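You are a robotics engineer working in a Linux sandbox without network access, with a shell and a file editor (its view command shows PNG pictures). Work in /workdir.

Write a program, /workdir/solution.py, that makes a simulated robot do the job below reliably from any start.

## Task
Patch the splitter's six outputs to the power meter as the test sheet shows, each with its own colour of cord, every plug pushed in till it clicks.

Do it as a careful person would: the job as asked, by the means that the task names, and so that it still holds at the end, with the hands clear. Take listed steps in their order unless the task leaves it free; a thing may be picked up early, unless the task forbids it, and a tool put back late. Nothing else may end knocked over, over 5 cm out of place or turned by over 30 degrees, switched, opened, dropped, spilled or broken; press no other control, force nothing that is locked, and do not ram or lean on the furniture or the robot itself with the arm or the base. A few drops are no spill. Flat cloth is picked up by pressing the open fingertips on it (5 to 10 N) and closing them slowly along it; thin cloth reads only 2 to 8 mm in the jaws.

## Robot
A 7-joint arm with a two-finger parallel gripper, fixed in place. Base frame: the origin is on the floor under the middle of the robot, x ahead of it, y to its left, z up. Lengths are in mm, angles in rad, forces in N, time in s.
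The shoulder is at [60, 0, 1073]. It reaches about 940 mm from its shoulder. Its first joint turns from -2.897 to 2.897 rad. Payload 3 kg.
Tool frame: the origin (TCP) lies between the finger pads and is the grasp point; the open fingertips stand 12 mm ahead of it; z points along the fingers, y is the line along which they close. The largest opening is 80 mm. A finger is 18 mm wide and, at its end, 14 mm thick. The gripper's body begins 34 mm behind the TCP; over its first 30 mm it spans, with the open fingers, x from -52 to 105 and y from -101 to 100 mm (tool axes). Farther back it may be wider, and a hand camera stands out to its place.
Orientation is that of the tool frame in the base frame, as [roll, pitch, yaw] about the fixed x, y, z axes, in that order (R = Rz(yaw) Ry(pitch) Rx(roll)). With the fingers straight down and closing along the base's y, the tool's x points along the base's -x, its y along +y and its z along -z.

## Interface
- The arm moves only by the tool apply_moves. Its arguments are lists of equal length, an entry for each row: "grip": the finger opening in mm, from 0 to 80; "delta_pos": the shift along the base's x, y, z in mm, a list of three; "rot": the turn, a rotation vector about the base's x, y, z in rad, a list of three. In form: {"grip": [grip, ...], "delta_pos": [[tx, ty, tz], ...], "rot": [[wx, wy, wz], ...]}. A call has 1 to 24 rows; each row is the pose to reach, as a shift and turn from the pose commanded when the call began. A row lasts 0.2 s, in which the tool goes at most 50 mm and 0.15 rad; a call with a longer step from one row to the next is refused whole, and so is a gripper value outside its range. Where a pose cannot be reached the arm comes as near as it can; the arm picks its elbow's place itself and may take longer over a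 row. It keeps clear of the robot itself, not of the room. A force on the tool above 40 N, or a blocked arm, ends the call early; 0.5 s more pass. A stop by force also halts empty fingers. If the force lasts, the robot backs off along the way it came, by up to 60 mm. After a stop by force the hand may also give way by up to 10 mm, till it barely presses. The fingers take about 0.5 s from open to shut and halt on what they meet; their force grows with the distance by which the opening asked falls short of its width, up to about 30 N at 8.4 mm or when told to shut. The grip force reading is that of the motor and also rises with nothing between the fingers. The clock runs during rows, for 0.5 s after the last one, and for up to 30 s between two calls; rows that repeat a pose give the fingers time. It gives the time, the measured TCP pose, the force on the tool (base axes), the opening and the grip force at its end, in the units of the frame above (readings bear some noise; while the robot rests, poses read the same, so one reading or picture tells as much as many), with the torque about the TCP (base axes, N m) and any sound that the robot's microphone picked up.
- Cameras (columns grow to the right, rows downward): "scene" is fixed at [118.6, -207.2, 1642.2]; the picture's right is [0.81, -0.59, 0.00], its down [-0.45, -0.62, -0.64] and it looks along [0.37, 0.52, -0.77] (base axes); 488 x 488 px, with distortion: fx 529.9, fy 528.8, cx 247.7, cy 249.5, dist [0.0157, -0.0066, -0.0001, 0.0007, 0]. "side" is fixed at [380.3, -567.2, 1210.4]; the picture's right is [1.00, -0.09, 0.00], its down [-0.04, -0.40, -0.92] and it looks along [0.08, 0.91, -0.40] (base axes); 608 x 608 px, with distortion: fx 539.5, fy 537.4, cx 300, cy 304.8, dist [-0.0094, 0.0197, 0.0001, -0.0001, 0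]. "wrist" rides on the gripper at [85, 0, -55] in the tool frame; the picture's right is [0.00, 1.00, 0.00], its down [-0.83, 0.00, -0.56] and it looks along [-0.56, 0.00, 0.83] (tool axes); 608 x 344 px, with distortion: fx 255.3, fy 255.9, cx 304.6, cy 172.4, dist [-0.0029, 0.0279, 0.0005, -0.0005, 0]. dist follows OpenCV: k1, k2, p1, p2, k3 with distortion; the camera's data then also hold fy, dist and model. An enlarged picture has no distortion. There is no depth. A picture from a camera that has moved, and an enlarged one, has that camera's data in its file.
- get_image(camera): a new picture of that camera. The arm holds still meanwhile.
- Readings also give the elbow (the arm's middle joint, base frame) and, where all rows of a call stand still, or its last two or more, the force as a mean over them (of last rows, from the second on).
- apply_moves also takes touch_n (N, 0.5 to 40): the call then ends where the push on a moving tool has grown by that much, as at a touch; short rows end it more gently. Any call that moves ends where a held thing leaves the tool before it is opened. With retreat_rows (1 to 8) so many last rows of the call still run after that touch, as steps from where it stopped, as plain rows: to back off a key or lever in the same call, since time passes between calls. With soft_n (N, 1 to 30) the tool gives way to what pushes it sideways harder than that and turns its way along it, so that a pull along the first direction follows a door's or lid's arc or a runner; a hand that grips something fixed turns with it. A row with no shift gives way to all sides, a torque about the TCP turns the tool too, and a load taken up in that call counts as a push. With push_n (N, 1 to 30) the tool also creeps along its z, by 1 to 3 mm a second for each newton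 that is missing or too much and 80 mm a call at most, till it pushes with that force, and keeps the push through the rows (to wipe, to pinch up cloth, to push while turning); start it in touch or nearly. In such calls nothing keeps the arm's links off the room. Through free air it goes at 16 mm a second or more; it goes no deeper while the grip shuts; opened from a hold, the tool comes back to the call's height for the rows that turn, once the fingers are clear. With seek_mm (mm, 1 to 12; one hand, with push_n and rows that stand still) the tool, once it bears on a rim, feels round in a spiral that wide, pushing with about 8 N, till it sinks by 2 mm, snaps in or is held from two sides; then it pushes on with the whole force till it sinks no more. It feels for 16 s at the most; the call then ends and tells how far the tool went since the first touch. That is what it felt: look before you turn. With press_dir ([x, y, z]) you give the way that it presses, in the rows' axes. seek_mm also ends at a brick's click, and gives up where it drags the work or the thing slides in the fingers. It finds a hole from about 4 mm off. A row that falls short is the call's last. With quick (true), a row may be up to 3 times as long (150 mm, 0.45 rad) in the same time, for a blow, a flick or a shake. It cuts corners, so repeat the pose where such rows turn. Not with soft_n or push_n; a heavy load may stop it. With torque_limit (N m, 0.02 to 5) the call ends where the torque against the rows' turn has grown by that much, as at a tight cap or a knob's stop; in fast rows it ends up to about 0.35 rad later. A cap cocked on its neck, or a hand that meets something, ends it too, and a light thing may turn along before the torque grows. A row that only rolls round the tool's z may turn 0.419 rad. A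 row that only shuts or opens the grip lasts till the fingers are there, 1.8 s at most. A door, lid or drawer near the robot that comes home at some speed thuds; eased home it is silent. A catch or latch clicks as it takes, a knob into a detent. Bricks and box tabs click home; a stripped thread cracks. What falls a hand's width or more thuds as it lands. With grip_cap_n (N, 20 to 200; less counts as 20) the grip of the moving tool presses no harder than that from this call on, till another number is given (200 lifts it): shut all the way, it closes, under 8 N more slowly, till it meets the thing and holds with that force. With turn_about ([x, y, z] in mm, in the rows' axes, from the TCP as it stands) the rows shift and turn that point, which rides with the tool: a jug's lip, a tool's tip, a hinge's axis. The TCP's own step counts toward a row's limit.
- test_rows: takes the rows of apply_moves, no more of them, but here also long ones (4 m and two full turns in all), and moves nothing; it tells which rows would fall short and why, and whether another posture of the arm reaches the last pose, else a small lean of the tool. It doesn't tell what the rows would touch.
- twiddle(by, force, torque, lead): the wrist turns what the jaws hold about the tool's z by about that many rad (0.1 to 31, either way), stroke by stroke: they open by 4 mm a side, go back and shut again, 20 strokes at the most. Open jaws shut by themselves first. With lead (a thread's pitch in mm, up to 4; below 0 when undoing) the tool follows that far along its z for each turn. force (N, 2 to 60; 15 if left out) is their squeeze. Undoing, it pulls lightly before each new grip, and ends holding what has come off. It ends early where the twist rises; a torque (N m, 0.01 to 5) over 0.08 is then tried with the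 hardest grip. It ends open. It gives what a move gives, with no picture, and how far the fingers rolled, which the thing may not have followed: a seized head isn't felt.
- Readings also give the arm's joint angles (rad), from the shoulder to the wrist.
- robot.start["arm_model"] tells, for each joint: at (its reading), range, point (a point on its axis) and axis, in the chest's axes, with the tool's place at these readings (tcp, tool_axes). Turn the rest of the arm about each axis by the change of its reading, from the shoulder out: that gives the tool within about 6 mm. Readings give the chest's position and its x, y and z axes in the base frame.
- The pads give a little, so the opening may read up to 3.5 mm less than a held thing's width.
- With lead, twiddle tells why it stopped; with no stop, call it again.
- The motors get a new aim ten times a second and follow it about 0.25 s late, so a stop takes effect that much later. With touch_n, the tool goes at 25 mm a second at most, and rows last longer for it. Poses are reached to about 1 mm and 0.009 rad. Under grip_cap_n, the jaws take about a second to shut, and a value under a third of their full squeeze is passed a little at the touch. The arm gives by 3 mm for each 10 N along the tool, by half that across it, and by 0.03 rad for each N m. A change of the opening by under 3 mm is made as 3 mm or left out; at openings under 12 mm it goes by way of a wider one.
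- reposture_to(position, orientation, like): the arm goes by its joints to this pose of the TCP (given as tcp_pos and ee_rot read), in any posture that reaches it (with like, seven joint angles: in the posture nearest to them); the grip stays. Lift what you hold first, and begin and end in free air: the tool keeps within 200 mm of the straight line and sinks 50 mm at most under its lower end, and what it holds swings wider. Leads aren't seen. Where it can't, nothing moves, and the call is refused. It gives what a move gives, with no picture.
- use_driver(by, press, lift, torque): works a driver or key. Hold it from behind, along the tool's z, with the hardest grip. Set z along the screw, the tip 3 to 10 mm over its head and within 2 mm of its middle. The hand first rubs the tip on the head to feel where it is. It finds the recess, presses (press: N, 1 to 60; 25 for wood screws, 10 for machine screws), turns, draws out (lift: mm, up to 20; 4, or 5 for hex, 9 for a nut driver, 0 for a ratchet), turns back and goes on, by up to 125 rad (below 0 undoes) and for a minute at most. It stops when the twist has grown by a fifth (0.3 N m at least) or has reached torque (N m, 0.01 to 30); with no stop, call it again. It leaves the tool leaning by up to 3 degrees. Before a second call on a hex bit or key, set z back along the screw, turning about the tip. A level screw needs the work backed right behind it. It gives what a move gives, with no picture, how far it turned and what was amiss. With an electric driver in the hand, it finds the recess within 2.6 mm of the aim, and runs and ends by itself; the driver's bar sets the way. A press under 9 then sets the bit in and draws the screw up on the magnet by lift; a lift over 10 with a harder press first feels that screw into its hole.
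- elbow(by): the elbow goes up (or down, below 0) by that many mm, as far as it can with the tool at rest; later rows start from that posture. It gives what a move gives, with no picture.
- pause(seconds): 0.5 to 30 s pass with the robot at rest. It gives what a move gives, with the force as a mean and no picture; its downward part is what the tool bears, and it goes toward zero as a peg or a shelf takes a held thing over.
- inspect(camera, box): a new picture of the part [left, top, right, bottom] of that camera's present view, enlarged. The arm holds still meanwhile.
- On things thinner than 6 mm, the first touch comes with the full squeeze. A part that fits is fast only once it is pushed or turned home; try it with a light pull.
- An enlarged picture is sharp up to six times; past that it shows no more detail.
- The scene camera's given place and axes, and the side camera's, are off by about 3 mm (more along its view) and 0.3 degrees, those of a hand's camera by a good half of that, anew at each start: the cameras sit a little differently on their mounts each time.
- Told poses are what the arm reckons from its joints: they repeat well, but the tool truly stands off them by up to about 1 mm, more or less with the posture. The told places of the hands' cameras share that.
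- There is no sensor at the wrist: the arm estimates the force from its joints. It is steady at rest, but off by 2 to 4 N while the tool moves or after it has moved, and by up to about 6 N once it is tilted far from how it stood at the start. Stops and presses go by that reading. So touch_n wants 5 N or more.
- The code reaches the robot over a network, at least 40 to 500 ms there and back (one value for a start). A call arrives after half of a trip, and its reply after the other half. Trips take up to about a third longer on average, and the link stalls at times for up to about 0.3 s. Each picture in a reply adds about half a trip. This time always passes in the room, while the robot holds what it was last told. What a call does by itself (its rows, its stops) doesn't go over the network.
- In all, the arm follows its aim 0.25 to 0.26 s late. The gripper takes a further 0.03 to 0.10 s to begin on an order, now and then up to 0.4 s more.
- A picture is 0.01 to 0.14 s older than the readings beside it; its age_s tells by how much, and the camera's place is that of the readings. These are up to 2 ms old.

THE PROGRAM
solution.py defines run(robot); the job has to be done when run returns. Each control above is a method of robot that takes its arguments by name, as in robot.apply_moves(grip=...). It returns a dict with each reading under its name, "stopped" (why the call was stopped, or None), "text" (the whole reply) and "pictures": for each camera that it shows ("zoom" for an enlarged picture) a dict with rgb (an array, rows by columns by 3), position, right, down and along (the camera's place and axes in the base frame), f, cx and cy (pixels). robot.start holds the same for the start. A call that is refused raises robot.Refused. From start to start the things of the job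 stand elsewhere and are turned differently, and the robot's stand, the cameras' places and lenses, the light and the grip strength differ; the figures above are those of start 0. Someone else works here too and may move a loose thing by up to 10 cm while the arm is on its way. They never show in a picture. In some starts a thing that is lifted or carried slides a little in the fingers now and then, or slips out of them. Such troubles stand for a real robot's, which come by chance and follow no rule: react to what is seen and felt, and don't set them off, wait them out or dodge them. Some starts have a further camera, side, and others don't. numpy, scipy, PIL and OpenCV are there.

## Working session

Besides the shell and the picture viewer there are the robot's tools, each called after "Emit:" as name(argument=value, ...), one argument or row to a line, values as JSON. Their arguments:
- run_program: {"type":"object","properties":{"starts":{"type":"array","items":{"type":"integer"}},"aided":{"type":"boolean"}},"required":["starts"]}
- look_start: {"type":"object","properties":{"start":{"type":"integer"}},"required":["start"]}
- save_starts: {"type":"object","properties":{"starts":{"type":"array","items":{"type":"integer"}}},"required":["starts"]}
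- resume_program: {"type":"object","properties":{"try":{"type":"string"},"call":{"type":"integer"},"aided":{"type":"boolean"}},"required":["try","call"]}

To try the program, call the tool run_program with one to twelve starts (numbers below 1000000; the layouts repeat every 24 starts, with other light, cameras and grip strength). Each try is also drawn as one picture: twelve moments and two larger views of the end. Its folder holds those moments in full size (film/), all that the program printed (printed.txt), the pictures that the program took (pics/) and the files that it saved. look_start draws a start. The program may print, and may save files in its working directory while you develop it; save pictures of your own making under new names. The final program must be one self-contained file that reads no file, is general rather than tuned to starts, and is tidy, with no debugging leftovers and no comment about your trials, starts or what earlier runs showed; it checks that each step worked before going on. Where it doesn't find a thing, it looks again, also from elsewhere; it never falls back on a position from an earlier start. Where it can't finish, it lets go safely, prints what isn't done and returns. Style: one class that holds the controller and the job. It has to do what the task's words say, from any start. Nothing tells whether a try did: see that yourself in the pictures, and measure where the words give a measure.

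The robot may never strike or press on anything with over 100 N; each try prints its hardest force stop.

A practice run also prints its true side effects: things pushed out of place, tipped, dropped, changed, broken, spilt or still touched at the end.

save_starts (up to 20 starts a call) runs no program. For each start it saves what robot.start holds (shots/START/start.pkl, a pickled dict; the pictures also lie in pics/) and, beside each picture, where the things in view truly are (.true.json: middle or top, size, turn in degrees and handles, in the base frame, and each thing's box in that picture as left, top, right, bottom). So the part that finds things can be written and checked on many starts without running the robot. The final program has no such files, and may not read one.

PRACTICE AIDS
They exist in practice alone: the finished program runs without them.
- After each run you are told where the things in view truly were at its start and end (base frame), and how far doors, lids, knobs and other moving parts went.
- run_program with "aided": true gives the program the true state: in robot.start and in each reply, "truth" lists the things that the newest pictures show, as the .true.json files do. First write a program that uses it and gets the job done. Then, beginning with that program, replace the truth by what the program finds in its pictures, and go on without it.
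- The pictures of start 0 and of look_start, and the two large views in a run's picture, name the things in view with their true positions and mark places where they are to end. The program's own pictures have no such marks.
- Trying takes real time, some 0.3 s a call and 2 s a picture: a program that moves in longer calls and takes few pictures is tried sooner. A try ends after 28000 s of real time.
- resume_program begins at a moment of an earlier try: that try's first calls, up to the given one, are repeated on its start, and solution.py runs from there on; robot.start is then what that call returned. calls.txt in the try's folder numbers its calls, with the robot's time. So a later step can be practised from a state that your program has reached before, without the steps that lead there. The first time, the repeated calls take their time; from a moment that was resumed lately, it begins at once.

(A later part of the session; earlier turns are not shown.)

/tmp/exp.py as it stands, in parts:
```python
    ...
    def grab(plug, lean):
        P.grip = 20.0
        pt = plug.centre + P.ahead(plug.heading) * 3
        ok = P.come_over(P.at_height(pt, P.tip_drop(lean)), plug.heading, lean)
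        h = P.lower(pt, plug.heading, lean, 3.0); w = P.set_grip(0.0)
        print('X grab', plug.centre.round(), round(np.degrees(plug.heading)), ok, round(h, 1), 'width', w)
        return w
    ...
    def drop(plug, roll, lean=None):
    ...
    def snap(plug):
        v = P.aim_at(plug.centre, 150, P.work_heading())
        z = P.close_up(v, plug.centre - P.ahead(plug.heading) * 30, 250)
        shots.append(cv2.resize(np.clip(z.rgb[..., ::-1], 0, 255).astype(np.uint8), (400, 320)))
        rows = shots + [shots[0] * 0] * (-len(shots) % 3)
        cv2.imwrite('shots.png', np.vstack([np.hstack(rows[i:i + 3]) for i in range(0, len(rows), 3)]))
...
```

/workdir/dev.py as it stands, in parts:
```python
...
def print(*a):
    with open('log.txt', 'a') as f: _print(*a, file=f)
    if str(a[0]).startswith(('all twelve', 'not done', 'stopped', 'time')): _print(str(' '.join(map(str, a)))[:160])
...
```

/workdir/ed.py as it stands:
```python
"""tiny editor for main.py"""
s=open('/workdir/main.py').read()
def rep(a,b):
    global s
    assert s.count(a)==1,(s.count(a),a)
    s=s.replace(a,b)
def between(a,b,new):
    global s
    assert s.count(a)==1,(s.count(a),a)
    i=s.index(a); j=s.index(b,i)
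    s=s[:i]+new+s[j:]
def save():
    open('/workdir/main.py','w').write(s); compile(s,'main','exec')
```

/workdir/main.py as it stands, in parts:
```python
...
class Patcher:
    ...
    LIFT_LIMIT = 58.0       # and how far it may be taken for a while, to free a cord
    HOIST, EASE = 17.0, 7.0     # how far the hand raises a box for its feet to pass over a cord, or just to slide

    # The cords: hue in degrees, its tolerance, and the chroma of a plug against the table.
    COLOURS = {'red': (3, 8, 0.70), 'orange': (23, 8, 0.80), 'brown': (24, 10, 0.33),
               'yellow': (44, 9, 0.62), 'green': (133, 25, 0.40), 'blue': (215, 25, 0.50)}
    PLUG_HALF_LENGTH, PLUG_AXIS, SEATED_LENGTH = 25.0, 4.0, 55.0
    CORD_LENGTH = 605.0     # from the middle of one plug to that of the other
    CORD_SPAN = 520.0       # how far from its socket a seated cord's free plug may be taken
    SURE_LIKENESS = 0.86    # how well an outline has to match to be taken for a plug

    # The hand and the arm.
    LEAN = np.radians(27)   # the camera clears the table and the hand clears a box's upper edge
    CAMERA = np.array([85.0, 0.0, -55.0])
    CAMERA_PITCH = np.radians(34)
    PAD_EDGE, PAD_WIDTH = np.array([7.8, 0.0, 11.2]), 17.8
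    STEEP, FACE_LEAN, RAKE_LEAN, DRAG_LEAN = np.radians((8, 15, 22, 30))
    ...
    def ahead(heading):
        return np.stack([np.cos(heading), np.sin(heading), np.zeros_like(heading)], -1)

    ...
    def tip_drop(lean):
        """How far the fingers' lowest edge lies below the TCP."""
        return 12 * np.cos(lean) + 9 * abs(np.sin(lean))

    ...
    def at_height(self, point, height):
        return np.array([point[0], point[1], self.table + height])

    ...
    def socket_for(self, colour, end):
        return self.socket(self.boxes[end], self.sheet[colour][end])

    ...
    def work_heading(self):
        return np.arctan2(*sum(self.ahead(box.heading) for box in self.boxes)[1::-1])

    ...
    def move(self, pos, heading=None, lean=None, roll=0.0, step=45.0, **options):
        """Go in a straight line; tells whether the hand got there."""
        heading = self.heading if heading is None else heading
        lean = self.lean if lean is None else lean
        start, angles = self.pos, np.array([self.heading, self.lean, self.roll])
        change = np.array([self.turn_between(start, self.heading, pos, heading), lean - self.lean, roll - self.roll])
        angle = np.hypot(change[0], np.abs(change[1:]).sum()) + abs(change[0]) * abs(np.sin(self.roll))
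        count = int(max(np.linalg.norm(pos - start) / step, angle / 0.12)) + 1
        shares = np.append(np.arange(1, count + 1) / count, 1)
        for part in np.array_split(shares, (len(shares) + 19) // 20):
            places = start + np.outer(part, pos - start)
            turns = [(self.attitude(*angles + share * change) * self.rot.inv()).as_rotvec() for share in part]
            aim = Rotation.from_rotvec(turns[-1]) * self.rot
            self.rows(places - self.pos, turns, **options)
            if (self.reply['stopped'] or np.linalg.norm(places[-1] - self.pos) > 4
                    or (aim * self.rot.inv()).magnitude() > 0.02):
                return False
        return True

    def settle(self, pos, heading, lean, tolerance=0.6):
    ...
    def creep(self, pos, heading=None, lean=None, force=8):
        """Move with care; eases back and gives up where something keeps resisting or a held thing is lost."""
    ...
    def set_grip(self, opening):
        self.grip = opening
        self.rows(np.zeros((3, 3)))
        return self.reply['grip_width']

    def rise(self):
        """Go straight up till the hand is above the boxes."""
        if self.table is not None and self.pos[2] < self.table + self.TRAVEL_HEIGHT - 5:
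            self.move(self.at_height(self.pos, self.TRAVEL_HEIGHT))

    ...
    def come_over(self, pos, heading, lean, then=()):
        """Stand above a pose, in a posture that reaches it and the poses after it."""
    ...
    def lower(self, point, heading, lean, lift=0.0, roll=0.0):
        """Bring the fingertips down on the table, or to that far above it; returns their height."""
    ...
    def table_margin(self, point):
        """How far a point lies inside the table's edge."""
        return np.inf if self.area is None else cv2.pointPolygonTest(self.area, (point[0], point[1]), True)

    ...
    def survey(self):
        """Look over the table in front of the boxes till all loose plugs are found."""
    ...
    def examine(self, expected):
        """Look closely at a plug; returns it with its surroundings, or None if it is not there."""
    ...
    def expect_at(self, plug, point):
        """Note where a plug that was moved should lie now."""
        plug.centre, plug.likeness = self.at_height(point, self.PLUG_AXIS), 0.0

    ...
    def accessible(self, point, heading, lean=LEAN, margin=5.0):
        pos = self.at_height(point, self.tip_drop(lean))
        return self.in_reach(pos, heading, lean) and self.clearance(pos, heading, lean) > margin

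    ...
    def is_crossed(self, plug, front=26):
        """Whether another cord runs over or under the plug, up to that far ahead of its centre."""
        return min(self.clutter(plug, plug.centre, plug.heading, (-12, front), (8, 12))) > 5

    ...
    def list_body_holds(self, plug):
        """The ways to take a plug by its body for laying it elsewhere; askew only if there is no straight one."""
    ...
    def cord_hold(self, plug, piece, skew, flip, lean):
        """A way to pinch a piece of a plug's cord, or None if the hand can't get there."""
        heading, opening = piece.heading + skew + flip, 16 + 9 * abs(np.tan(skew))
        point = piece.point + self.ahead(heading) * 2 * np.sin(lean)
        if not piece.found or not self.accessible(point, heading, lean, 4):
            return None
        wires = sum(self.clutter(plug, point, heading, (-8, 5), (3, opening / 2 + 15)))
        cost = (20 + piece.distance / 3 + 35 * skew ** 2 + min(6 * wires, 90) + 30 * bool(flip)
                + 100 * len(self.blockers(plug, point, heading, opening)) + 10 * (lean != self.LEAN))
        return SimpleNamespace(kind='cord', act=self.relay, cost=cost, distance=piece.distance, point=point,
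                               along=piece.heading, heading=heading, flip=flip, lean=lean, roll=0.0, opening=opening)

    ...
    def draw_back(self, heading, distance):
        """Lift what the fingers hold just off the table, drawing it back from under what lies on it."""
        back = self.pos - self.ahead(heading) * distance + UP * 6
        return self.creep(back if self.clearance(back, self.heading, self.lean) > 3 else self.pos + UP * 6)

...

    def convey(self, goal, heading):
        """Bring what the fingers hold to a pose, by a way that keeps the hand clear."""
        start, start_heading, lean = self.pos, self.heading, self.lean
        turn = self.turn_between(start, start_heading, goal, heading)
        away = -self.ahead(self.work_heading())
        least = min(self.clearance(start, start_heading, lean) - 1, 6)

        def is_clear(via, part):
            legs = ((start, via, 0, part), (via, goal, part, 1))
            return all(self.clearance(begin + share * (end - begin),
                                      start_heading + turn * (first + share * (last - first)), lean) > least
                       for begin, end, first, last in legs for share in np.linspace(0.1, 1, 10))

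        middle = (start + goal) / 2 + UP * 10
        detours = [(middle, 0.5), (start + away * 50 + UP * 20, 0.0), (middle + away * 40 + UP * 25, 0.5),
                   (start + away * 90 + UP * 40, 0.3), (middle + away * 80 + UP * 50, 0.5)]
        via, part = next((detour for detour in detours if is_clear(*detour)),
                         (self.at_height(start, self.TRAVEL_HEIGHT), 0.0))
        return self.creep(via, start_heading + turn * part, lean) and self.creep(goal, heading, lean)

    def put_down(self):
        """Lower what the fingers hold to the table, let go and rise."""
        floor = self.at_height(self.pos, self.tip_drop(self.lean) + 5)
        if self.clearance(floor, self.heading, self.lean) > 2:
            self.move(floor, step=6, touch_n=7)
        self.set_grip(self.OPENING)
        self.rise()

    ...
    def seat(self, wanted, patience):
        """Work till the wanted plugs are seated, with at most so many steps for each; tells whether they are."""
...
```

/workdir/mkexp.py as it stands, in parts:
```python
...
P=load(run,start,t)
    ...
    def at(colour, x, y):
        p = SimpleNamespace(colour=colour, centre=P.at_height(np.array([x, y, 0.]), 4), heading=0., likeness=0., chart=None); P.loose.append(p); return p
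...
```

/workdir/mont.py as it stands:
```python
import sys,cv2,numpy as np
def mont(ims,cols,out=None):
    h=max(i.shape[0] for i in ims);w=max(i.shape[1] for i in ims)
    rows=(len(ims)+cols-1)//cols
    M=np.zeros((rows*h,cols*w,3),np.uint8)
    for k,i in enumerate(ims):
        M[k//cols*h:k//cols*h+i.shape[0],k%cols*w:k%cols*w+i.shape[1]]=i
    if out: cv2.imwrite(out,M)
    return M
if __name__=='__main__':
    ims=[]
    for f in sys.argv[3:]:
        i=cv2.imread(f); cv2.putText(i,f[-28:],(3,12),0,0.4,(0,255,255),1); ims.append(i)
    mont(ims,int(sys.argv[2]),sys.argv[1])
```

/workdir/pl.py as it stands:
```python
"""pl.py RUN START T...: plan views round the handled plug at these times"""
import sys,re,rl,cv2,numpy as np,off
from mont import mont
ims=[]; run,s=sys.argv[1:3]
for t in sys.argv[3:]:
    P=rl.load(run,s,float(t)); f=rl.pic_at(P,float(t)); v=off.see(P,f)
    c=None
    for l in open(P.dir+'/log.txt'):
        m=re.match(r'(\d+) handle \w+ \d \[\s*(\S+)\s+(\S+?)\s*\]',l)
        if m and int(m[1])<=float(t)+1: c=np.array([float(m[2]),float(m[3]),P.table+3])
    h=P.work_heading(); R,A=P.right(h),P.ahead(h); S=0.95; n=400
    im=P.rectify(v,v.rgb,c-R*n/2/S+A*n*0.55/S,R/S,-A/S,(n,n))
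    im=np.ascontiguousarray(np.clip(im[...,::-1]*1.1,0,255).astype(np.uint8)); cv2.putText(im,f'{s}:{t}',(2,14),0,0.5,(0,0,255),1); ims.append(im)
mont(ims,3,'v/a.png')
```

```bash
cd /workdir && cp main.py main_v6.py && cat > /tmp/e1.py <<'E'
from ed import *
rep('''        cost = (20 + piece.distance / 3 + 35 * skew ** 2''','''        cost = (85 + piece.distance / 3 + 35 * skew ** 2''')
rep('''    def convey(self, goal, heading):''','''    def choose_line(self, plug, hold, anchor):
        """A heading in which a plug's cord can be drawn straight from that point, over the open table."""
        side = 1 if plug.key[1] else -1
        for angle in np.radians((104, 108, 100, 112, 96, 117, 123, 130)):
            heading = self.work_heading() - side * angle
            hands = [anchor + self.ahead(heading) * span for span in (self.TAUT_SPAN - 70, self.TAUT_SPAN)]
            if all(self.table_margin(hand) > 45 and self.accessible(hand, heading + hold.flip, hold.lean, 10)
                   and self.accessible(hand, heading, margin=15) for hand in hands):
                return heading
        return None

    def stretch(self, plug, hold):
        """Draw a plug's cord straight, so that no bend keeps the plug on its side; tells whether the arm could try."""
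        colour, end = plug.key
        anchor = self.socket_for(colour, 1 - end) - self.ahead(self.boxes[1 - end].heading) * 42
        line = self.choose_line(plug, hold, anchor)
        if line is None:
            return False
        slack, near, taut = (self.at_height(anchor + self.ahead(line) * (self.TAUT_SPAN - short), 40)
                             for short in (70, 22, -8))
        self.grip = hold.opening
        if not self.come_over(self.at_height(hold.point, self.tip_drop(hold.lean)), hold.heading, hold.lean,
                              [(pos, line + hold.flip, hold.lean) for pos in (slack, taut)]):
            return False
        if self.lower(hold.point, hold.heading, hold.lean, self.OVER_CORDS) > 7:
            self.rise()
            return True
        self.set_grip(0.0)
        print('  stretch width', self.reply['grip_width'], round(np.degrees(line)), slack.round())  # DBG
        if (self.draw_back(hold.along, 45 if self.is_crossed(plug) else 3) and self.convey(slack, line + hold.flip)
                and self.creep(near)):
            self.move(taut, step=1.0, touch_n=5)
            print('  taut', round(np.linalg.norm(self.pos - anchor), 1), self.reply['stopped'], self.force)  # DBG
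            self.move(self.pos - self.ahead(line) * 15)
        print('  span', round(np.linalg.norm(self.pos - anchor), 1), self.reply['stopped'], self.pos.round())  # DBG
        self.expect_at(plug, self.pos)
        self.rolled.discard(plug.key)
        self.put_down()
        return True

    def convey(self, goal, heading):''')
rep('''    CORD_SPAN = 520.0 ''','''    TAUT_SPAN = 580.0       # from a seated plug's boot to the body of the other plug, with the cord drawn straight
    CORD_SPAN = 520.0 ''')
save()
E
PYTHONPATH=/workdir python3 /tmp/e1.py
cat > x1.txt <<'E'
plug = at('green', 395, 416)
P.survey()
plug = [p for p in P.loose if p.colour == 'green'][0]
for k, what in enumerate(('stretch', 'stretch', 60, -60, 0)):
    plug = P.examine(plug)
    if plug is None: break
    snap(plug)
    if what == 'stretch':
        for hold in sorted(P.list_body_holds(plug), key=lambda h: h.cost):
            if P.stretch(plug, hold): break
            print('X could not', hold.cost)
        continue
    w = grab(plug, P.LEAN)
    if not what or w < 5: P.set_grip(20.); P.rise(); break
    P.move(P.at_height(P.pos, 40)); drop(plug, np.radians(what))
E
cat xlib.txt x1.txt > /tmp/body.txt && python3 mkexp.py 074 196 1056 /tmp/body.txt
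```

```text
call 506
```

```bash
cd /workdir && grep -n "def stretch\|TAUT_SPAN =\|cost = (85" main.py && tail -16 solution.py && ls runs | tail -3
```

```text
35:    TAUT_SPAN = 580.0       # from a seated plug's boot to the body of the other plug, with the cord drawn straight
1031:        cost = (85 + piece.distance / 3 + 35 * skew ** 2 + min(6 * wires, 90) + 30 * bool(flip)
1210:    def stretch(self, plug, hold):
        cv2.imwrite('shots.png', np.vstack([np.hstack(rows[i:i + 3]) for i in range(0, len(rows), 3)]))
    plug = at('green', 395, 416)
    P.survey()
    plug = [p for p in P.loose if p.colour == 'green'][0]
    for k, what in enumerate(('stretch', 'stretch', 60, -60, 0)):
        plug = P.examine(plug)
        if plug is None: break
        snap(plug)
        if what == 'stretch':
            for hold in sorted(P.list_body_holds(plug), key=lambda h: h.cost):
                if P.stretch(plug, hold): break
                print('X could not', hold.cost)
            continue
        w = grab(plug, P.LEAN)
        if not what or w < 5: P.set_grip(20.); P.rise(); break
        P.move(P.at_height(P.pos, 40)); drop(plug, np.radians(what))
075_start196
076_start196
077_start196
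```

Emit:
resume_program(
  try="074_start196",
  call=506,
)

```text
start 196: the program ran to its end; ended at 1260 s after 107 calls; force stops 0; side effects: none; picture: runs/078_start196/film.png
truly, at the start (base frame, mm): blue patch cord middle [430.0, 370.0, 742.0]; blue plug middle [417.0, 668.0, 744.0], turned 2.0 degrees; blue plug middle [442.0, 72.0, 744.0], turned -178.0 degrees; orange patch cord middle [328.0, 275.0, 742.0]; orange plug middle [313.0, 573.0, 744.0], turned 3.0 degrees; orange plug middle [344.0, -23.0, 744.0], turned -177.0 degrees; green patch cord middle [559.0, 355.0, 742.0]; green plug middle [602.0, 650.0, 744.0], turned -8.0 degrees; green plug middle [514.0, 60.0, 744.0], turned 173.0 degrees; brown patch cord middle [401.0, 265.0, 742.0]; brown plug middle [360.0, 560.0, 744.0], turned 8.0 degrees; brown plug middle [441.0, -31.0, 744.0], turned -172.0 degrees; red patch cord middle [518.0, 209.0, 742.0]; red plug middle [480.0, 505.0, 744.0], turned 8.0 degrees; red plug middle [563.0, -86.0, 744.0], turned -172.0 degrees; yellow patch cord middle [352.0, 395.0, 742.0]
truly, at the end (base frame, mm): blue patch cord middle [399.0, 388.0, 749.0]; blue plug middle [413.0, 661.0, 744.0], turned -25.0 degrees; blue plug middle [559.0, 189.0, 781.0], turned -94.0 degrees; orange patch cord middle [430.0, 404.0, 753.0]; orange plug middle [577.0, 505.0, 782.0], turned -92.0 degrees; orange plug middle [562.0, 264.0, 782.0], turned -93.0 degrees; green patch cord middle [395.0, 333.0, 754.0]; green plug middle [576.0, 467.0, 782.0], turned -92.0 degrees; green plug middle [369.0, 141.0, 748.0], turned 48.0 degrees; brown patch cord middle [415.0, 250.0, 751.0]; brown plug middle [575.0, 429.0, 782.0], turned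 -92.0 degrees; brown plug middle [428.0, -23.0, 744.0], turned -172.0 degrees; red patch cord middle [428.0, 234.0, 755.0]; red plug middle [573.0, 391.0, 782.0], turned -92.0 degrees; red plug middle [553.0, 76.0, 782.0], turned -97.0 degrees; yellow patch cord middle [380.0, 320.0, 748.0]
```

```bash
cd /workdir; cat runs/078_*/log.txt | cut -c1-250
```

```text
survey 1064 missing 0 [('brown', 428, -20, -88, 0.95, 160), ('blue', 411, 663, 66, 0.97, 156), ('yellow', 337, 609, 93, 0.97, 81), ('green', 395, 417, 94, 0.97, 135)]
  stretch width 7.3 -106 [408. -23. 779.]
  span 367.7 None [404. 130. 781.]
  stretch width 10.1 -106 [408. -23. 779.]
      @ 1142 None stopped in row 2: the force on the tool changed by as much as was aske [3.0, -3.0, 2.0]
      @ 1143 None stopped in row 1: the force on the tool changed by as much as was aske [6.0, -6.0, 1.0]
  span 359.0 None [386. 149. 758.]
X grab [382. 151. 743.] -53 True 3.0 width 8.4
X drop False None 82 26 8.4
X grab [379. 152. 743.] -54 True 3.4 width 10.4
X drop True None 82 -60 10.4
X grab [367. 142. 743.] -46 True 3.6 width 10.6
```

View /workdir/runs/078_start196/shots.png

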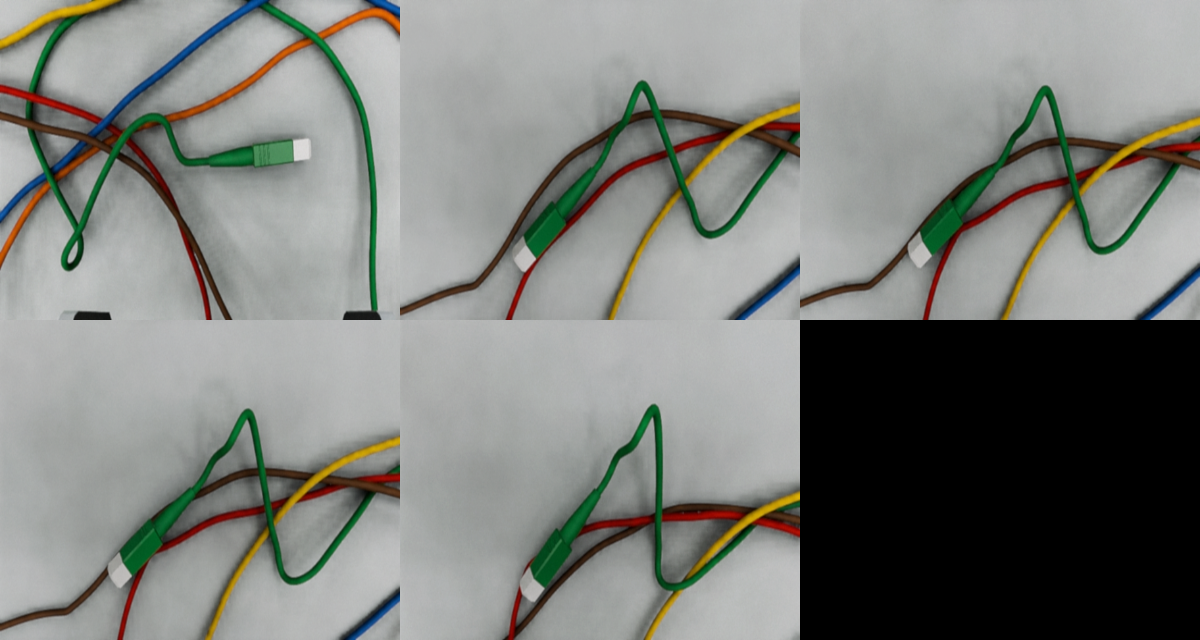

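```bash
cd /workdir && awk '$2>1064 && $2<1150' runs/078_*/calls.txt | cut -c1-330 | head -50
```

```text
512 1064.2 s get_image
513 1067.8 s apply_moves
514 1068.2 s get_image
515 1070.8 s apply_moves
516 1071.1 s get_image
517 1071.6 s inspect
518 1073.2 s apply_moves
519 1077.4 s apply_moves
520 1077.7 s test_rows
521 1083.2 s apply_moves
522 1084.4 s apply_moves
523 1086.8 s apply_moves
524 1088.4 s apply_moves
525 1089.8 s apply_moves
526 1099.6 s apply_moves
527 1103.2 s apply_moves
528 1105.0 s apply_moves
529 1106.7 s apply_moves
530 1108.1 s apply_moves
531 1109.6 s apply_moves
532 1110.6 s apply_moves
533 1111.6 s apply_moves
534 1112.7 s apply_moves
535 1113.7 s apply_moves
536 1118.2 s reposture_to
537 1120.2 s apply_moves
538 1120.5 s get_image
539 1123.1 s apply_moves
540 1123.4 s get_image
541 1123.8 s inspect
542 1125.5 s apply_moves
543 1129.2 s apply_moves
544 1129.5 s test_rows
545 1135.0 s apply_moves
546 1136.2 s apply_moves
547 1138.6 s apply_moves
548 1140.2 s apply_moves
549 1141.9 s apply_moves
550 1143.3 s apply_moves
551 1144.6 s apply_moves
552 1145.8 s apply_moves
553 1147.4 s apply_moves
554 1149.1 s apply_moves
```

```bash
cd /workdir && ls runs/078_start196 runs/078_start196/pics | head -40; head -3 runs/078_start196/calls.txt; cat rl.py; ls | head -100
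```

```text
runs/078_start196:
calls.txt
film
film.png
log.txt
pics
printed.txt
shots.png
solution.py

runs/078_start196/pics:
566_wrist.json
566_wrist.png
568_wrist.json
568_wrist.png
570_wrist.json
570_wrist.png
572_wrist.json
572_wrist.png
574_wrist.json
574_wrist.png
575_zoom.json
575_zoom.png
597_wrist.json
597_wrist.png
599_wrist.json
599_wrist.png
600_zoom.json
600_zoom.png
615_wrist.json
615_wrist.png
617_wrist.json
617_wrist.png
618_zoom.json
618_zoom.png
640_wrist.json
640_wrist.png
642_wrist.json
642_wrist.png
643_zoom.json
1 1.9 s apply_moves
2 2.2 s get_image
3 5.2 s apply_moves
"""load a run: Patcher with boxes, table, gains from its log"""
import re,glob,numpy as np,off,cv2
from types import SimpleNamespace as NS
good={'blue': (0, 2), 'orange': (1, 0), 'green': (2, 4), 'brown': (3, 1), 'red': (4, 5),'yellow': (5, 3)}
def nums(s): return [float(x) for x in re.findall(r'-?\d+\.?\d*',s)]
def load(run,start,t=0):
    d=f'runs/{run}_start{start}'; P=off.mk(); P.sheet=good; P.boxes=[]; P.dir=d
    P.times={int(l.split()[0]):float(l.split()[1]) for l in open(d+'/calls.txt') if l[0].isdigit()}
    P.pics=sorted(glob.glob(d+'/pics/*wrist.png'),key=lambda f:int(f.split('/')[-1].split('_')[0]))
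    shots=[l.split() for l in open(d+'/calls.txt') if 'get_image' in l]
    P.calls={num(f):int(l[0]) for f,l in zip(P.pics[1:],shots)}
    P.times={num(f):float(l[1]) for f,l in zip(P.pics[1:],shots)}
    P.gains=off.see(P,P.pics[1]).gains
    for l in open(d+'/log.txt'):
        m=re.match(r'(?:survey )?(\d+) ',l)
        if m and int(m[1])>max(t,100): break
        n=nums(l)
        if l.startswith('box'): P.boxes.append(NS(centre=np.array(n[:3]),heading=np.radians(n[3])))
        if l.startswith('pads'):
            P.mount=np.array(n[3:6])
            for b in P.boxes: b.centre=b.centre+P.attitude(b.heading,P.FACE_LEAN).apply(P.mount)
        if l.startswith('table'): P.table=n[0]; P.note_places()
        if l.startswith('remeasured'):
            b=min(P.boxes,key=lambda b:np.linalg.norm(b.centre-n[:3])); b.centre=np.array(n[:3]); b.heading=np.radians(n[3])
        m=re.match(r'the (\w+) plug at (\w+) . (clicked|was pressed)',l)
        if m and t: P.plugged.add((m[1],int(m[2]=='channel')))
    return P
def num(f): return int(f.split('/')[-1].split('_')[0])
def pic_at(P,t):
    """last wrist picture taken at or before robot time t"""
    return [f for f in P.pics if P.times.get(num(f),0)<=t+0.6][-1]
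def plan(P,f,back=150,across=0,size=(1000,560),scale=1.0):
    v=off.see(P,f); h=P.work_heading(); o=P.work_point(back-size[1]/2,across-size[0]/2)+[0,0,2]
    im=P.rectify(v,v.rgb,o,P.right(h)/scale,-P.ahead(h)/scale,(int(size[0]*scale),int(size[1]*scale)))
    return np.clip(im[...,::-1]*1.1,0,255).astype(np.uint8)
C
L
_a.py
_s.py
boxes.pkl
col.npy
col.py
crop.py
dev.py
e1.py
e2.py
e3.py
ed.py
exp.py
exp2.py
fit.py
geo.py
kin.py
last.py
lat.py
lg.py
lg.sh
lib.py
main.py
main_v1.py
main_v2.py
main_v3.py
main_v4.py
main_v5.py
main_v6.py
mk.py
mkexp.py
mont.py
off.py
pics
pl.py
pm.py
pr.py
rk.py
rl.py
rows.py
runs
seeks.py
sh.py
sheet_t.py
shots
solution.py
start0
stats.py
stg.py
t1.py
t2.py
t3.py
t4.py
t5.py
t6.py
t7.py
t8.py
t9.py
v
x1.txt
xall.txt
xlib.txt
```

View /workdir/runs/078_start196/film.png

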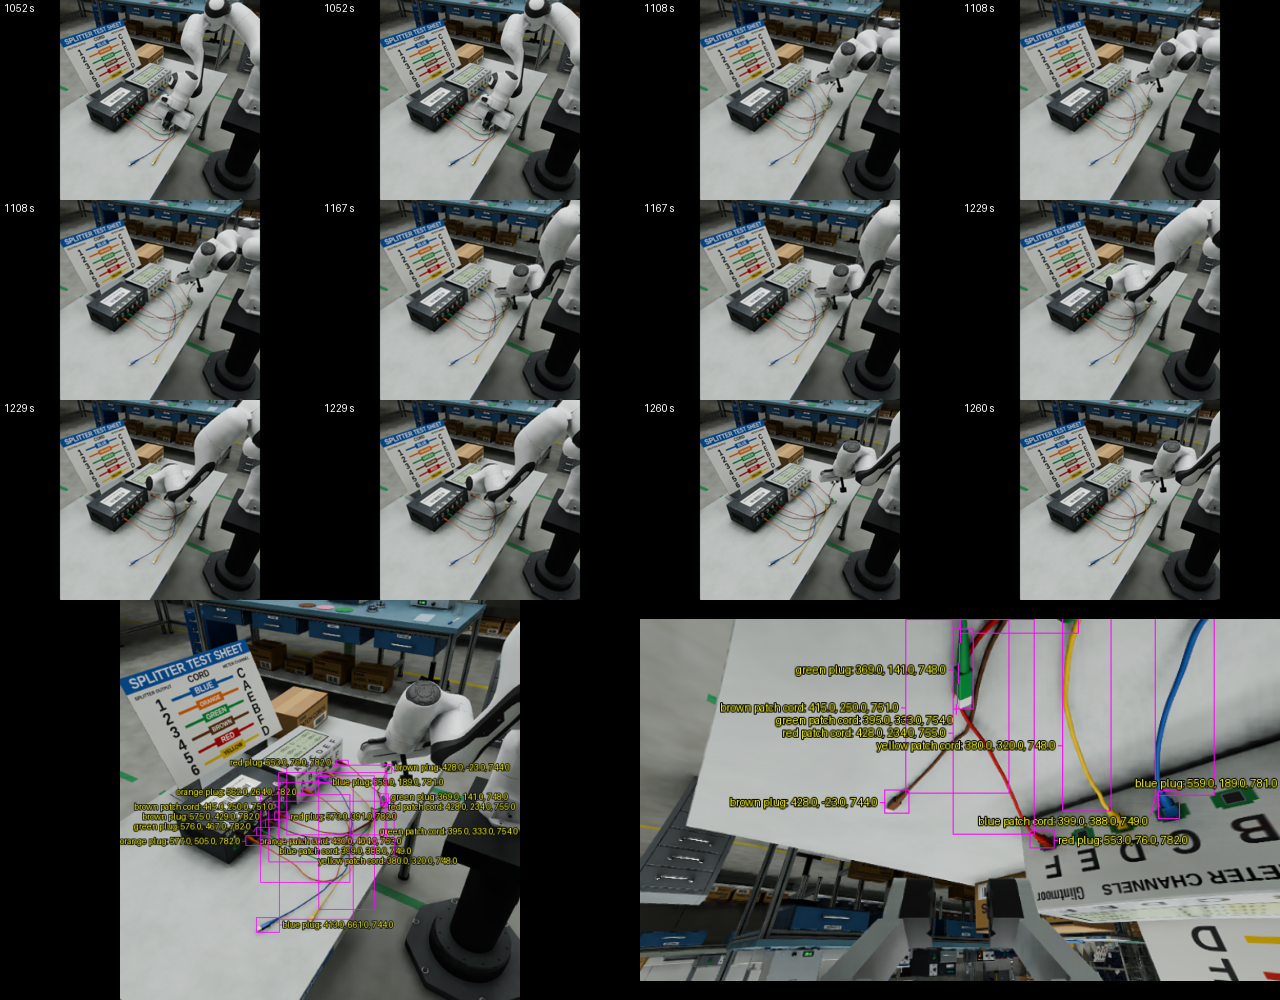

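```bash
cd /workdir && cat > /tmp/e2.py <<'E'
from ed import *
rep('''        cost = (85 + piece.distance / 3 + 35 * skew ** 2''','''        cost = (105 + piece.distance / 3 + 35 * skew ** 2''')
rep('''                    or (aim * self.rot.inv()).magnitude() > 0.02):
''','''                    or (aim * self.rot.inv()).magnitude() > 0.02):
                if not self.reply['stopped']: print('      short', (places[-1] - self.pos).round(), round((aim * self.rot.inv()).magnitude(), 3), np.round(self.reply['joint angles'], 2).tolist(), self.reply['text'].split('time')[0][:200].replace('\\n', ' '))  # DBG
''')
save()
E
PYTHONPATH=/workdir python3 /tmp/e2.py
cat > x1.txt <<'E'
P.survey()
P.seat({('green', 0)}, 6)
plug = [p for p in P.loose if p.colour == 'green'][0]
for k, what in enumerate(('stretch', 'stretch', 'stretch', 60, -60, 0)):
    plug = P.examine(plug)
    if plug is None: break
    snap(plug)
    if what == 'stretch':
        for hold in sorted(P.list_body_holds(plug), key=lambda h: h.cost):
            print('X hold', hold.cost, hold.flip, hold.lean)
            if P.stretch(plug, hold): break
            print('X could not', hold.cost)
        continue
    w = grab(plug, P.LEAN)
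    if not what or w < 5 or 7.7 < w < 8.3: P.set_grip(20.); P.rise(); break
    P.move(P.at_height(P.pos, 40)); drop(plug, np.radians(what))
E
cat xlib.txt x1.txt > /tmp/body.txt && python3 mkexp.py 074 196 336 /tmp/body.txt; W=200 ./C 074 196 0 340
```

```text
call 172
49 ora0 (311,572,94) .95 t0 D|pdeep 1.4 8.1 |OK|L44/44|L40/40|L30/33|L22/27|L11/17|L2/8|L-6/0|rm -2 17.4 moved 35.7|wall -1 green -5 0.97|wall 1 green 46 0.13|
148 red0 (479,505,98) .99 t0|rake d 55 c15 stroke 52|h0.7|
170 red0 (456,504,78) .98 t1 D OK
218 gre1 (513,62,-95) .99 t0|rake d 75 c23 stroke 122|h0.3|
245 gre0 (597,622,76) .97 t0|rake d 190 c74 stroke 220|h-0.2|
277 blu1 (419,96,-77) .97 t0 D|sweep d 0 c25 stroke 89|h0.6|
303 gre1 (446,157,-129) .98 t1 X|R105 c59 -57 sk20 -57 cord|h0.1|w1.1|
336 gre1 (448,255,-71) .98 t2 D|pdeep -0 7.3 
```

Emit:
resume_program(
  try="074_start196",
  call=172,
)

```text
start 196: the program ran to its end; ended at 744 s after 191 calls; force stops 0; side effects: none; picture: runs/079_start196/film.png
truly, at the start (base frame, mm): blue patch cord middle [430.0, 370.0, 742.0]; blue plug middle [417.0, 668.0, 744.0], turned 2.0 degrees; blue plug middle [442.0, 72.0, 744.0], turned -178.0 degrees; orange patch cord middle [328.0, 275.0, 742.0]; orange plug middle [313.0, 573.0, 744.0], turned 3.0 degrees; orange plug middle [344.0, -23.0, 744.0], turned -177.0 degrees; green patch cord middle [559.0, 355.0, 742.0]; green plug middle [602.0, 650.0, 744.0], turned -8.0 degrees; green plug middle [514.0, 60.0, 744.0], turned 173.0 degrees; brown patch cord middle [401.0, 265.0, 742.0]; brown plug middle [360.0, 560.0, 744.0], turned 8.0 degrees; brown plug middle [441.0, -31.0, 744.0], turned -172.0 degrees; red patch cord middle [518.0, 209.0, 742.0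]; red plug middle [480.0, 505.0, 744.0], turned 8.0 degrees; red plug middle [563.0, -86.0, 744.0], turned -172.0 degrees; yellow patch cord middle [352.0, 395.0, 742.0]
truly, at the end (base frame, mm): blue patch cord middle [368.0, 383.0, 742.0]; blue plug middle [415.0, 665.0, 744.0], turned -23.0 degrees; blue plug middle [420.0, 95.0, 744.0], turned -168.0 degrees; orange patch cord middle [452.0, 346.0, 749.0]; orange plug middle [580.0, 508.0, 782.0], turned -92.0 degrees; orange plug middle [346.0, 124.0, 745.0], turned 142.0 degrees; green patch cord middle [471.0, 217.0, 749.0]; green plug middle [579.0, 469.0, 782.0], turned -89.0 degrees; green plug middle [392.0, -63.0, 744.0], turned 154.0 degrees; brown patch cord middle [370.0, 266.0, 742.0]; brown plug middle [355.0, 555.0, 744.0], turned -21.0 degrees; brown plug middle [440.0, -24.0, 744.0], turned -167.0 degrees; red patch cord middle [443.0, 235.0, 748.0]; red plug middle [575.0, 394.0, 782.0], turned -93.0 degrees; red plug middle [526.0, -17.0, 744.0], turned -152.0 degrees; yellow patch cord middle [339.0, 395.0, 742.0]
```

```bash
cd /workdir; cat runs/079_*/log.txt | cut -c1-330
```

```text
survey 346 missing 0 [('blue', 419, 98, -77, 0.98, 153), ('yellow', 359, 102, -93, 0.97, 94), ('red', 526, -16, -62, 0.96, 173), ('brown', 439, -23, -76, 0.95, 171), ('green', 447, 260, -70, 0.95, 185), ('orange', 352, 125, -105, 0.94, 87), ('yellow', 342, 691, 90, 0.98, 87), ('blue', 413, 664, 70, 0.98, 157), ('green', 514, 574
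351 handle green 0 [513.5 572.8] 11 0.98 tries 0 direct True crossed False cord 400 {'pick': 0, 'cord': 118, 'body': 40}
      @ 365 None stopped in row 12: the force on the tool changed by as much as was ask [-1.0, -2.0, 3.0]
  pick deep 0.8 7.8 table 738.9 
  refit [ 1.1 -1.3 -0.2] 0.2 18.5 aside 0.2 z 793.2 level 792.4
     press -6.8 8.7
  insert 0 lateral -0.4 z -0.6
  refit [-0.   0.1 -0. ] 0.1 18.4 aside 0.3 z 793.4 level 792.4
     press -6.8 8.8
  insert 0 lateral -0.1 z -0.2
  refit [-0.2 -0.2 -0.1] -0.1 18.4 aside 0.7 z 793.4 level 792.4
     press -6.5 8.7
     seek -3.2
     wiggle 0 15.9
     wiggle 0 16.7
     wiggle 0 17.6
     wiggle 0 14.5
  insert 0 lateral -2.4 z 1.2
      @ 450 None stopped in row 4: the force on the tool changed by as much as was aske [-4.0, 0.0, -1.0]
remeasured [593.9 450.  780.9] -2.8 14.2 moved 39.1
  seated blue 0 0.01
  seated orange 0 0.86
  seated green 0 0.91
  seated brown 0 0.0
  seated red 0 0.91
  seated yellow 0 0.0
check 0 [(inf, 'green', 0)]
  grip seated green 0 8.1
     press -4.0 6.2
     press -4.0 9.6
      @ 471 snap None [-13.0, -3.0, 2.0]
     press -2.8 12.0
the green plug at output 3 was pressed home
X hold 40.0 0 0.47123889803846897
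  stretch width 7.0 -107 [408. -18. 779.]
      @ 524 None stopped in row 12: the force on the tool changed by as much as was ask [2.0, 5.0, -2.0]
  taut 580.7 stopped in row 12: the force on the tool changed by as much as was asked; the commanded pose now lies on the row's line, as far along as the tool got [ 2.   5.1 -2.2]
  span 567.0 None [391. -72. 779.]
X hold 40.0 0 0.47123889803846897
  stretch width 7.3 -107 [408. -18. 779.]
      @ 571 None stopped in row 13: the force on the tool changed by as much as was ask [3.0, 5.0, -2.0]
  taut 581.3 stopped in row 13: the force on the tool changed by as much as was asked; the commanded pose now lies on the row's line, as far along as the tool got [ 3.   5.2 -1.7]
  span 567.6 None [391. -73. 778.]
X hold 40.0 0 0.47123889803846897
  stretch width 7.3 -107 [408. -18. 779.]
      @ 619 None stopped in row 12: the force on the tool changed by as much as was ask [3.0, 3.0, -3.0]
  taut 580.5 stopped in row 12: the force on the tool changed by as much as was asked; the commanded pose now lies on the row's line, as far along as the tool got [ 3.1  3.4 -3. ]
  span 566.8 None [391. -72. 779.]
X grab [392. -68. 743.] -106 True 3.1 width 7.3
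      short [-1. -1. 20.] 0.308 [1.2, 0.83, -0.61, 2.94, 0.82, -0.58, 2.08] 
X drop False None 82 42 7.3
      short [1. 2. 1.] 0.232 [1.33, 0.42, -1.14, 2.46, 2.85, -0.57, -0.75] 
      short [12. -4.  0.] 0.466 [1.03, 0.03, -1.05, 2.51, 2.87, -0.43, -1.65] 
      short [24. -8.  0.] 0.987 [-1.25, 0.24, 1.14, 2.39, 2.86, -0.57, -2.14] 
      short [-35. 331. 100.] 0.117 [-1.32, 0.19, 1.3, 2.41, 2.88, -0.57, -2.06] 
X grab [402. -69. 743.] -103 True 2.8 width 7.3
X drop True None 82 -60 7.3
X grab [391. -62. 743.] -115 True 2.8 width 8.1
```

View /workdir/runs/079_start196/shots.png

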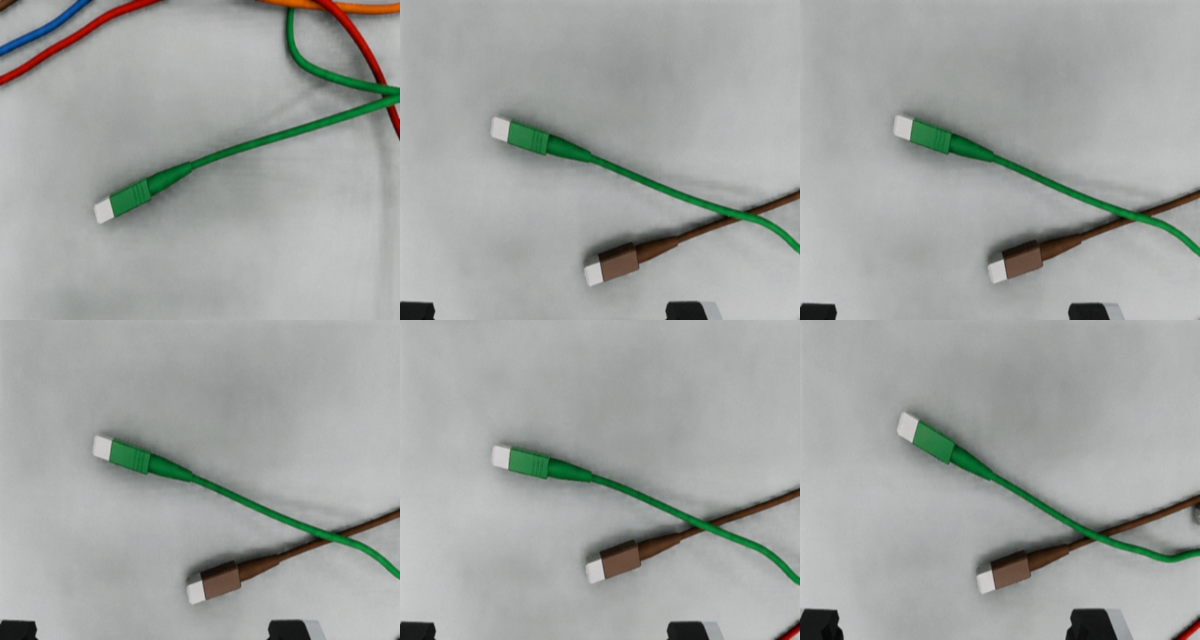

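```bash
cd /workdir && cat > /tmp/q.py <<'E'
import glob,re,numpy as np
for d in sorted(glob.glob('/workdir/runs/07[0-4]_start*')):
    try: L=open(d+'/log.txt').read().split('\n')
    except: continue
    out=[];w=None
    for l in L:
        if ' handle ' in l:
            if w: out.append(w+'?')
            w=None
        m=re.match(r'\s+pick (\w+) (\S+) (\S+) table \S+ ?(\S*)',l)
        if m and 6.2<float(m[3])<9.4: w=m[3]+('h' if m[1]=='high' else '')+('r' if m[4] else '')
        if w and ('clicked in' in l or 'pressed home' in l): out.append(w); w=None
        if w and 'failed, arrived True' in l: out.append(w+'X'); w=None
    print(d[-12:].replace('_start',' '),' '.join(out))
E
python3 /tmp/q.py | tail -36
```

```text
070 118 7.4? 7.3r? 8.1r
/071 98 
/072 98 
073 192 7.8h 8.4h 7.8 7.8h 7.8h 7.8h 7.8 8.1 7.8 8.1 7.8 7.8
073 195 7.8 7.8h 7.8 7.8h 7.8h 7.8 7.8 7.8 7.5h 7.8 7.8 7.8
073 197 7.8h 7.8 7.8h 7.8h 7.8 7.8h 7.8 7.8h 7.8 7.8 7.8 7.8h
073 199 8.1 7.8h 8.1 7.8h 8.1? 8.1 7.8h 8.1 7.8h 7.8h 8.1 8.1 7.8
073 200 7.7h 7.7h 7.7 7.7h 7.7h 7.7 7.7 7.7h 7.7h 7.7 7.7 7.7
073 202 7.6h 7.6 7.6h 7.6h 7.6h 7.6 7.6h 7.6 7.6 7.6 7.6 7.6
073 204 7.8h 8.0 7.8h 8.0h 8.0 7.8h 8.0 8.0? 8.0 8.0h 8.0 8.0 8.0
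073 205 7.6h 7.6 7.6h 7.6 7.6 7.9 7.6h 7.9 7.9 7.6 7.6 7.6
073 206 7.8h 7.8h 7.5h 7.8 7.8 7.8 7.8h 7.8 7.8 7.8 7.8 7.8h? 7.8? 7.8 7.8? 7.8X 7.8
073 207 7.8h 7.5h 7.8h 7.8h 7.8 7.8h 7.8 7.5h 7.8 7.8 7.8 7.8
073 208 7.9h 7.9h 7.9 7.8h 8.1 7.9 7.8h 7.9 7.9 7.8r 7.9 7.9
073 209 7.6h 7.6h 7.8h 8.1 8.1 8.1 7.8 7.8 7.8 7.6 7.8 7.8
074 193 7.8h 7.8h 7.8 7.8h 7.8h 7.8h 7.8h 7.8 7.8 7.8 8.1 7.8
074 194 8.1 8.1 8.7h 7.8h 8.1 8.1 7.8 7.8 8.1 8.1 7.8 8.1
074 196 8.1 8.1 7.3? 8.1 8.1 8.1h 8.1 7.8h 8.1 7.0r? 7.0r? 8.1 7.8 7.8 7.0r? 7.3rX 7.0h? 7.3r? 7.3r? 7.3r? 7.0rX
074 198 7.8h 8.0 7.8h 8.0 7.8h 8.0h 8.3 8.5h 8.0 8.0 8.0 8.0
074 201 7.7h 7.7h 7.7h 7.7h 7.7h 7.7h 7.7 7.9 7.7 7.7 7.7 7.7 7.7
074 203 7.8h 7.8h 7.8 7.8h 7.8 7.8 7.8 7.8 7.8 7.8 7.8 7.8
074 210 7.6h 7.6h 7.6h 7.1? 7.8 7.8 6.9r? 7.1rX 7.8 7.6 7.6h 7.8 7.6 7.8 8.3h? 7.8X 7.8X
074 211 7.5h 7.8h 8.1h 8.1 7.5h 7.5h 7.8h 7.8 7.8 7.8 7.8 7.8
074 212 7.8 7.8h 7.8h 7.8h 7.8r 7.8 7.7h 7.8 7.8h 7.8 7.8 8.1
074 213 7.8h 7.8 7.8h 7.8h 7.8h 7.8h 7.8 7.8 7.8h 7.8h 7.8 7.8
074 214 7.8h 7.8hX 7.8 7.8 7.8h 7.8 7.8h? 7.8h 7.8h 7.8h 7.8h 7.8 7.8 7.8
074 230 7.7h 7.7 7.7h 7.7 7.7 7.7h 7.7 7.7h 7.7 7.7 7.9 7.7
```

```bash
cd /workdir && awk '/^1086 handle/,/^1246 handle/' runs/074_start210/log.txt | cut -c1-200; grep -n "remeasured" runs/074_start210/log.txt | cut -c1-100; cat kin.py | head -60
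```

```text
1086 handle blue 1 [372.  137.2] -59 0.99 tries 6 direct True crossed False cord 400 {'roll': -94, 'cord': 88, 'body': 78, 'pick': 184}
  relay d -3.0 cost -94 at [374. 135.] -59 skew 0 lean -40 to [305. 329.] 27 roll
  height 4.0
  width 7.1
  tip None 30 40 7.1
      @ 1139 None stopped in row 8: the force on the tool changed by as much as was aske [4.0, 1.0, 0.0]
  pick deep -0.6 7.1 table 740.2 -0.24434609527920614
  refit [-0.3 -1.1  1. ] 0.4 17.1 aside -0.5 z 784.5 level 797.0
     press -7.4 10.6
  insert 0 lateral 0.1 z 0.3
  refit [ 0.3 -0.1 -0.2] -0.1 17.1 aside 0.3 z 784.3 level 797.0
     press -8.8 11.2
  insert 0 lateral -0.7 z -0.2
  refit [ 0.2 -0.2 -0. ] -0.1 17.4 aside 0.8 z 784.3 level 797.0
     press -8.6 14.8
     seek -6.7
  insert 0 lateral -1.0 z 6.7
  failed, arrived True None 7.1 [ 1.  -2.2 -0.3]
remeasured [544.9 126.2 781.2] -6.6 14.9 moved 0.7
  seated blue 1 0.01
  seated orange 1 0.0
  seated green 1 0.89
  seated brown 1 0.73
  seated red 1 0.0
  seated yellow 1 0.0
check 0 []
1246 handle brown 0 [422.  547.5] 22 0.97 tries 1 direct True crossed False cord 400 {'cord': 33, 'body': 40, 'pick': 0}
175:remeasured [544.9 126.2 781.2] -6.6 14.9 moved 0.7
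190:remeasured [561.7 405.3 781.6] 0.4 14.2 moved 0.6
287:remeasured [562.3 404.9 782.2] 0.3 11.0 moved 0.4
294:remeasured [502.8  91.8 781.1] 17.5 11.1 moved 45.1
315:remeasured [501.6  92.8 781.2] 17.7 12.9 moved 46.3
340:remeasured [502.7  93.2 781.7] 17.7 12.1 moved 45.3
import numpy as np
from scipy.spatial.transform import Rotation as Ro
def rodr(a,t):
    K=np.array([[0,-a[2],a[1]],[a[2],0,-a[0]],[-a[1],a[0],0]]); return np.eye(3)+np.sin(t)*K+(1-np.cos(t))*K@K
class Arm:
    def __init__(s,st):
        m=st['arm_model']; s.q0=np.array(m['at']); s.rng=np.array(m['range']); c=np.array(st['chest position'])
        s.pt=np.array(m['point'])+c; s.ax=np.array(m['axis']); s.ax/=np.linalg.norm(s.ax,axis=1)[:,None]
        s.p0=np.array(m['tcp'])+c; s.R0=np.array(m['tool_axes']).T
    def fk(s,q):
        R=np.eye(3);t=np.zeros(3);P=[];A=[]
        for i in range(7):
            P.append(R@s.pt[i]+t);A.append(R@s.ax[i])
            r=rodr(s.ax[i],q[i]-s.q0[i]); t=t+R@(s.pt[i]-r@s.pt[i]); R=R@r
        p=R@s.p0+t;P=np.array(P);A=np.array(A)
        return p,R@s.R0,np.vstack([np.cross(A,p-P).T/300,A.T]),P
    def ik(s,p,R,q,it=80):
        q=np.array(q,float); mid=s.rng.mean(1); half=(s.rng[:,1]-s.rng[:,0])/2
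        for k in range(it):
            pp,RR,J,P=s.fk(q)
            e=np.r_[(p-pp)/300,Ro.from_matrix(R@RR.T).as_rotvec()]
            Ji=J.T@np.linalg.inv(J@J.T+1e-4*np.eye(6))
            u=(q-mid)/half
            dq=Ji@e-(np.eye(7)-Ji@J)@(0.3*u**7)*(k<it-10)
            q=np.clip(q+dq/max(1,np.abs(dq).max()/0.3),s.rng[:,0],s.rng[:,1])
        return q,np.linalg.norm(e),P
```

```bash
cd /workdir && sed -n 238,300p runs/074_start210/log.txt | cut -c1-220 | grep -v seated; python3 pl.py 074 210 1584 1633 1664 1714 1755 1910
```

```text
      @ 1534 None stopped in row 12: the force on the tool changed by as much as was ask [2.0, -2.0, 0.0]
  pick deep -0.5 7.8 table 740.1 
  refit [0.1 1.1 0. ] -0.4 15.0 aside 0.2 z 793.3 level 792.7
     press -5.9 8.4
  insert 0 lateral -0.3 z 0.1
  refit [-0.2  0.1 -0.1] 0.0 15.1 aside 0.2 z 793.6 level 792.7
     press -5.8 7.3
     press -4.6 11.6
     press -3.4 16.0
     wiggle 0 11.3
      @ 1576 snap None [-9.0, 3.0, -1.0]
     wiggle 1 12.2
  insert 1 lateral -0.1 z -0.1
the red plug at channel F clicked in
1584 handle yellow 1 [352.6 -59.6] -81 0.99 tries 0 direct True crossed False cord 400 {'cord': 33, 'body': 40, 'pick': 0}
      @ 1600 None stopped in row 12: the force on the tool changed by as much as was ask [2.0, 2.0, 2.0]
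  pick deep -0.2 7.6 table 740.0 
  refit [ 1.1 -0.8  0. ] 0.4 13.8 aside 0.3 z 793.4 level 792.8
     press -5.5 6.4
     press -4.7 8.7
      @ 1624 snap None [-7.0, 1.0, 0.0]
     press -2.2 9.5
  insert 1 lateral -0.1 z -0.4
the yellow plug at channel D clicked in
1633 handle blue 1 [409.1 177.6] 51 0.92 tries 8 direct False crossed True cord 45 {'cord': 158, 'rake': 93, 'drag': 75, 'body': 106}
      @ 1646 None stopped in row 5: the force on the tool changed by as much as was aske [1.0, 0.0, 4.0]
  drag height 11.0
1664 handle orange 0 [304.4 608.6] 76 0.98 tries 0 direct True crossed False cord 400 {'cord': 33, 'body': 40, 'pick': 0}
      @ 1676 None stopped in row 13: the force on the tool changed by as much as was ask [-0.0, -2.0, 2.0]
  pick deep 0.3 7.8 table 740.1 
  refit [0.1 0.3 1.1] 0.1 12.8 aside -0.3 z 793.6 level 793.4
     press -6.0 4.8
     press -5.3 7.1
     press -4.3 9.4
      @ 1706 snap None [-7.0, -4.0, -2.0]
     press -0.6 7.5
  insert 1 lateral -0.4 z -0.4
the orange plug at output 2 clicked in
1714 handle blue 1 [374.6 183.4] 63 0.88 tries 9 direct True crossed True cord 45 {'cord': 159, 'body': 75, 'pick': 21}
  pick high 3.9 8.3 table 740.1 
  failed, arrived False None 8.3 [ 0.3 -1.  -0.3]
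1755 handle blue 1 [437.5 155.6] 61 0.92 tries 10 direct False crossed False cord 45 {'cord': 165, 'rake': 113, 'drag': 119, 'body': 112}
  relay d -3.0 cost 112 at [439. 158.] 86 skew 25 lean 8 to [409.   8.] 57 body
  height 4.4
  width 7.0
      @ 1783 None stopped in row 4: the force on the tool changed by as much as was aske [2.0, 1.0, 0.0]
not there blue [408.   6. 744.] 0.0
      @ 1797 pop None [1.0, -2.0, -0.0]
survey 1847 missing 1 []
remeasured [562.3 404.9 782.2] 0.3 11.0 moved 0.4
remeasured [502.8  91.8 781.1] 17.5 11.1 moved 45.1
```

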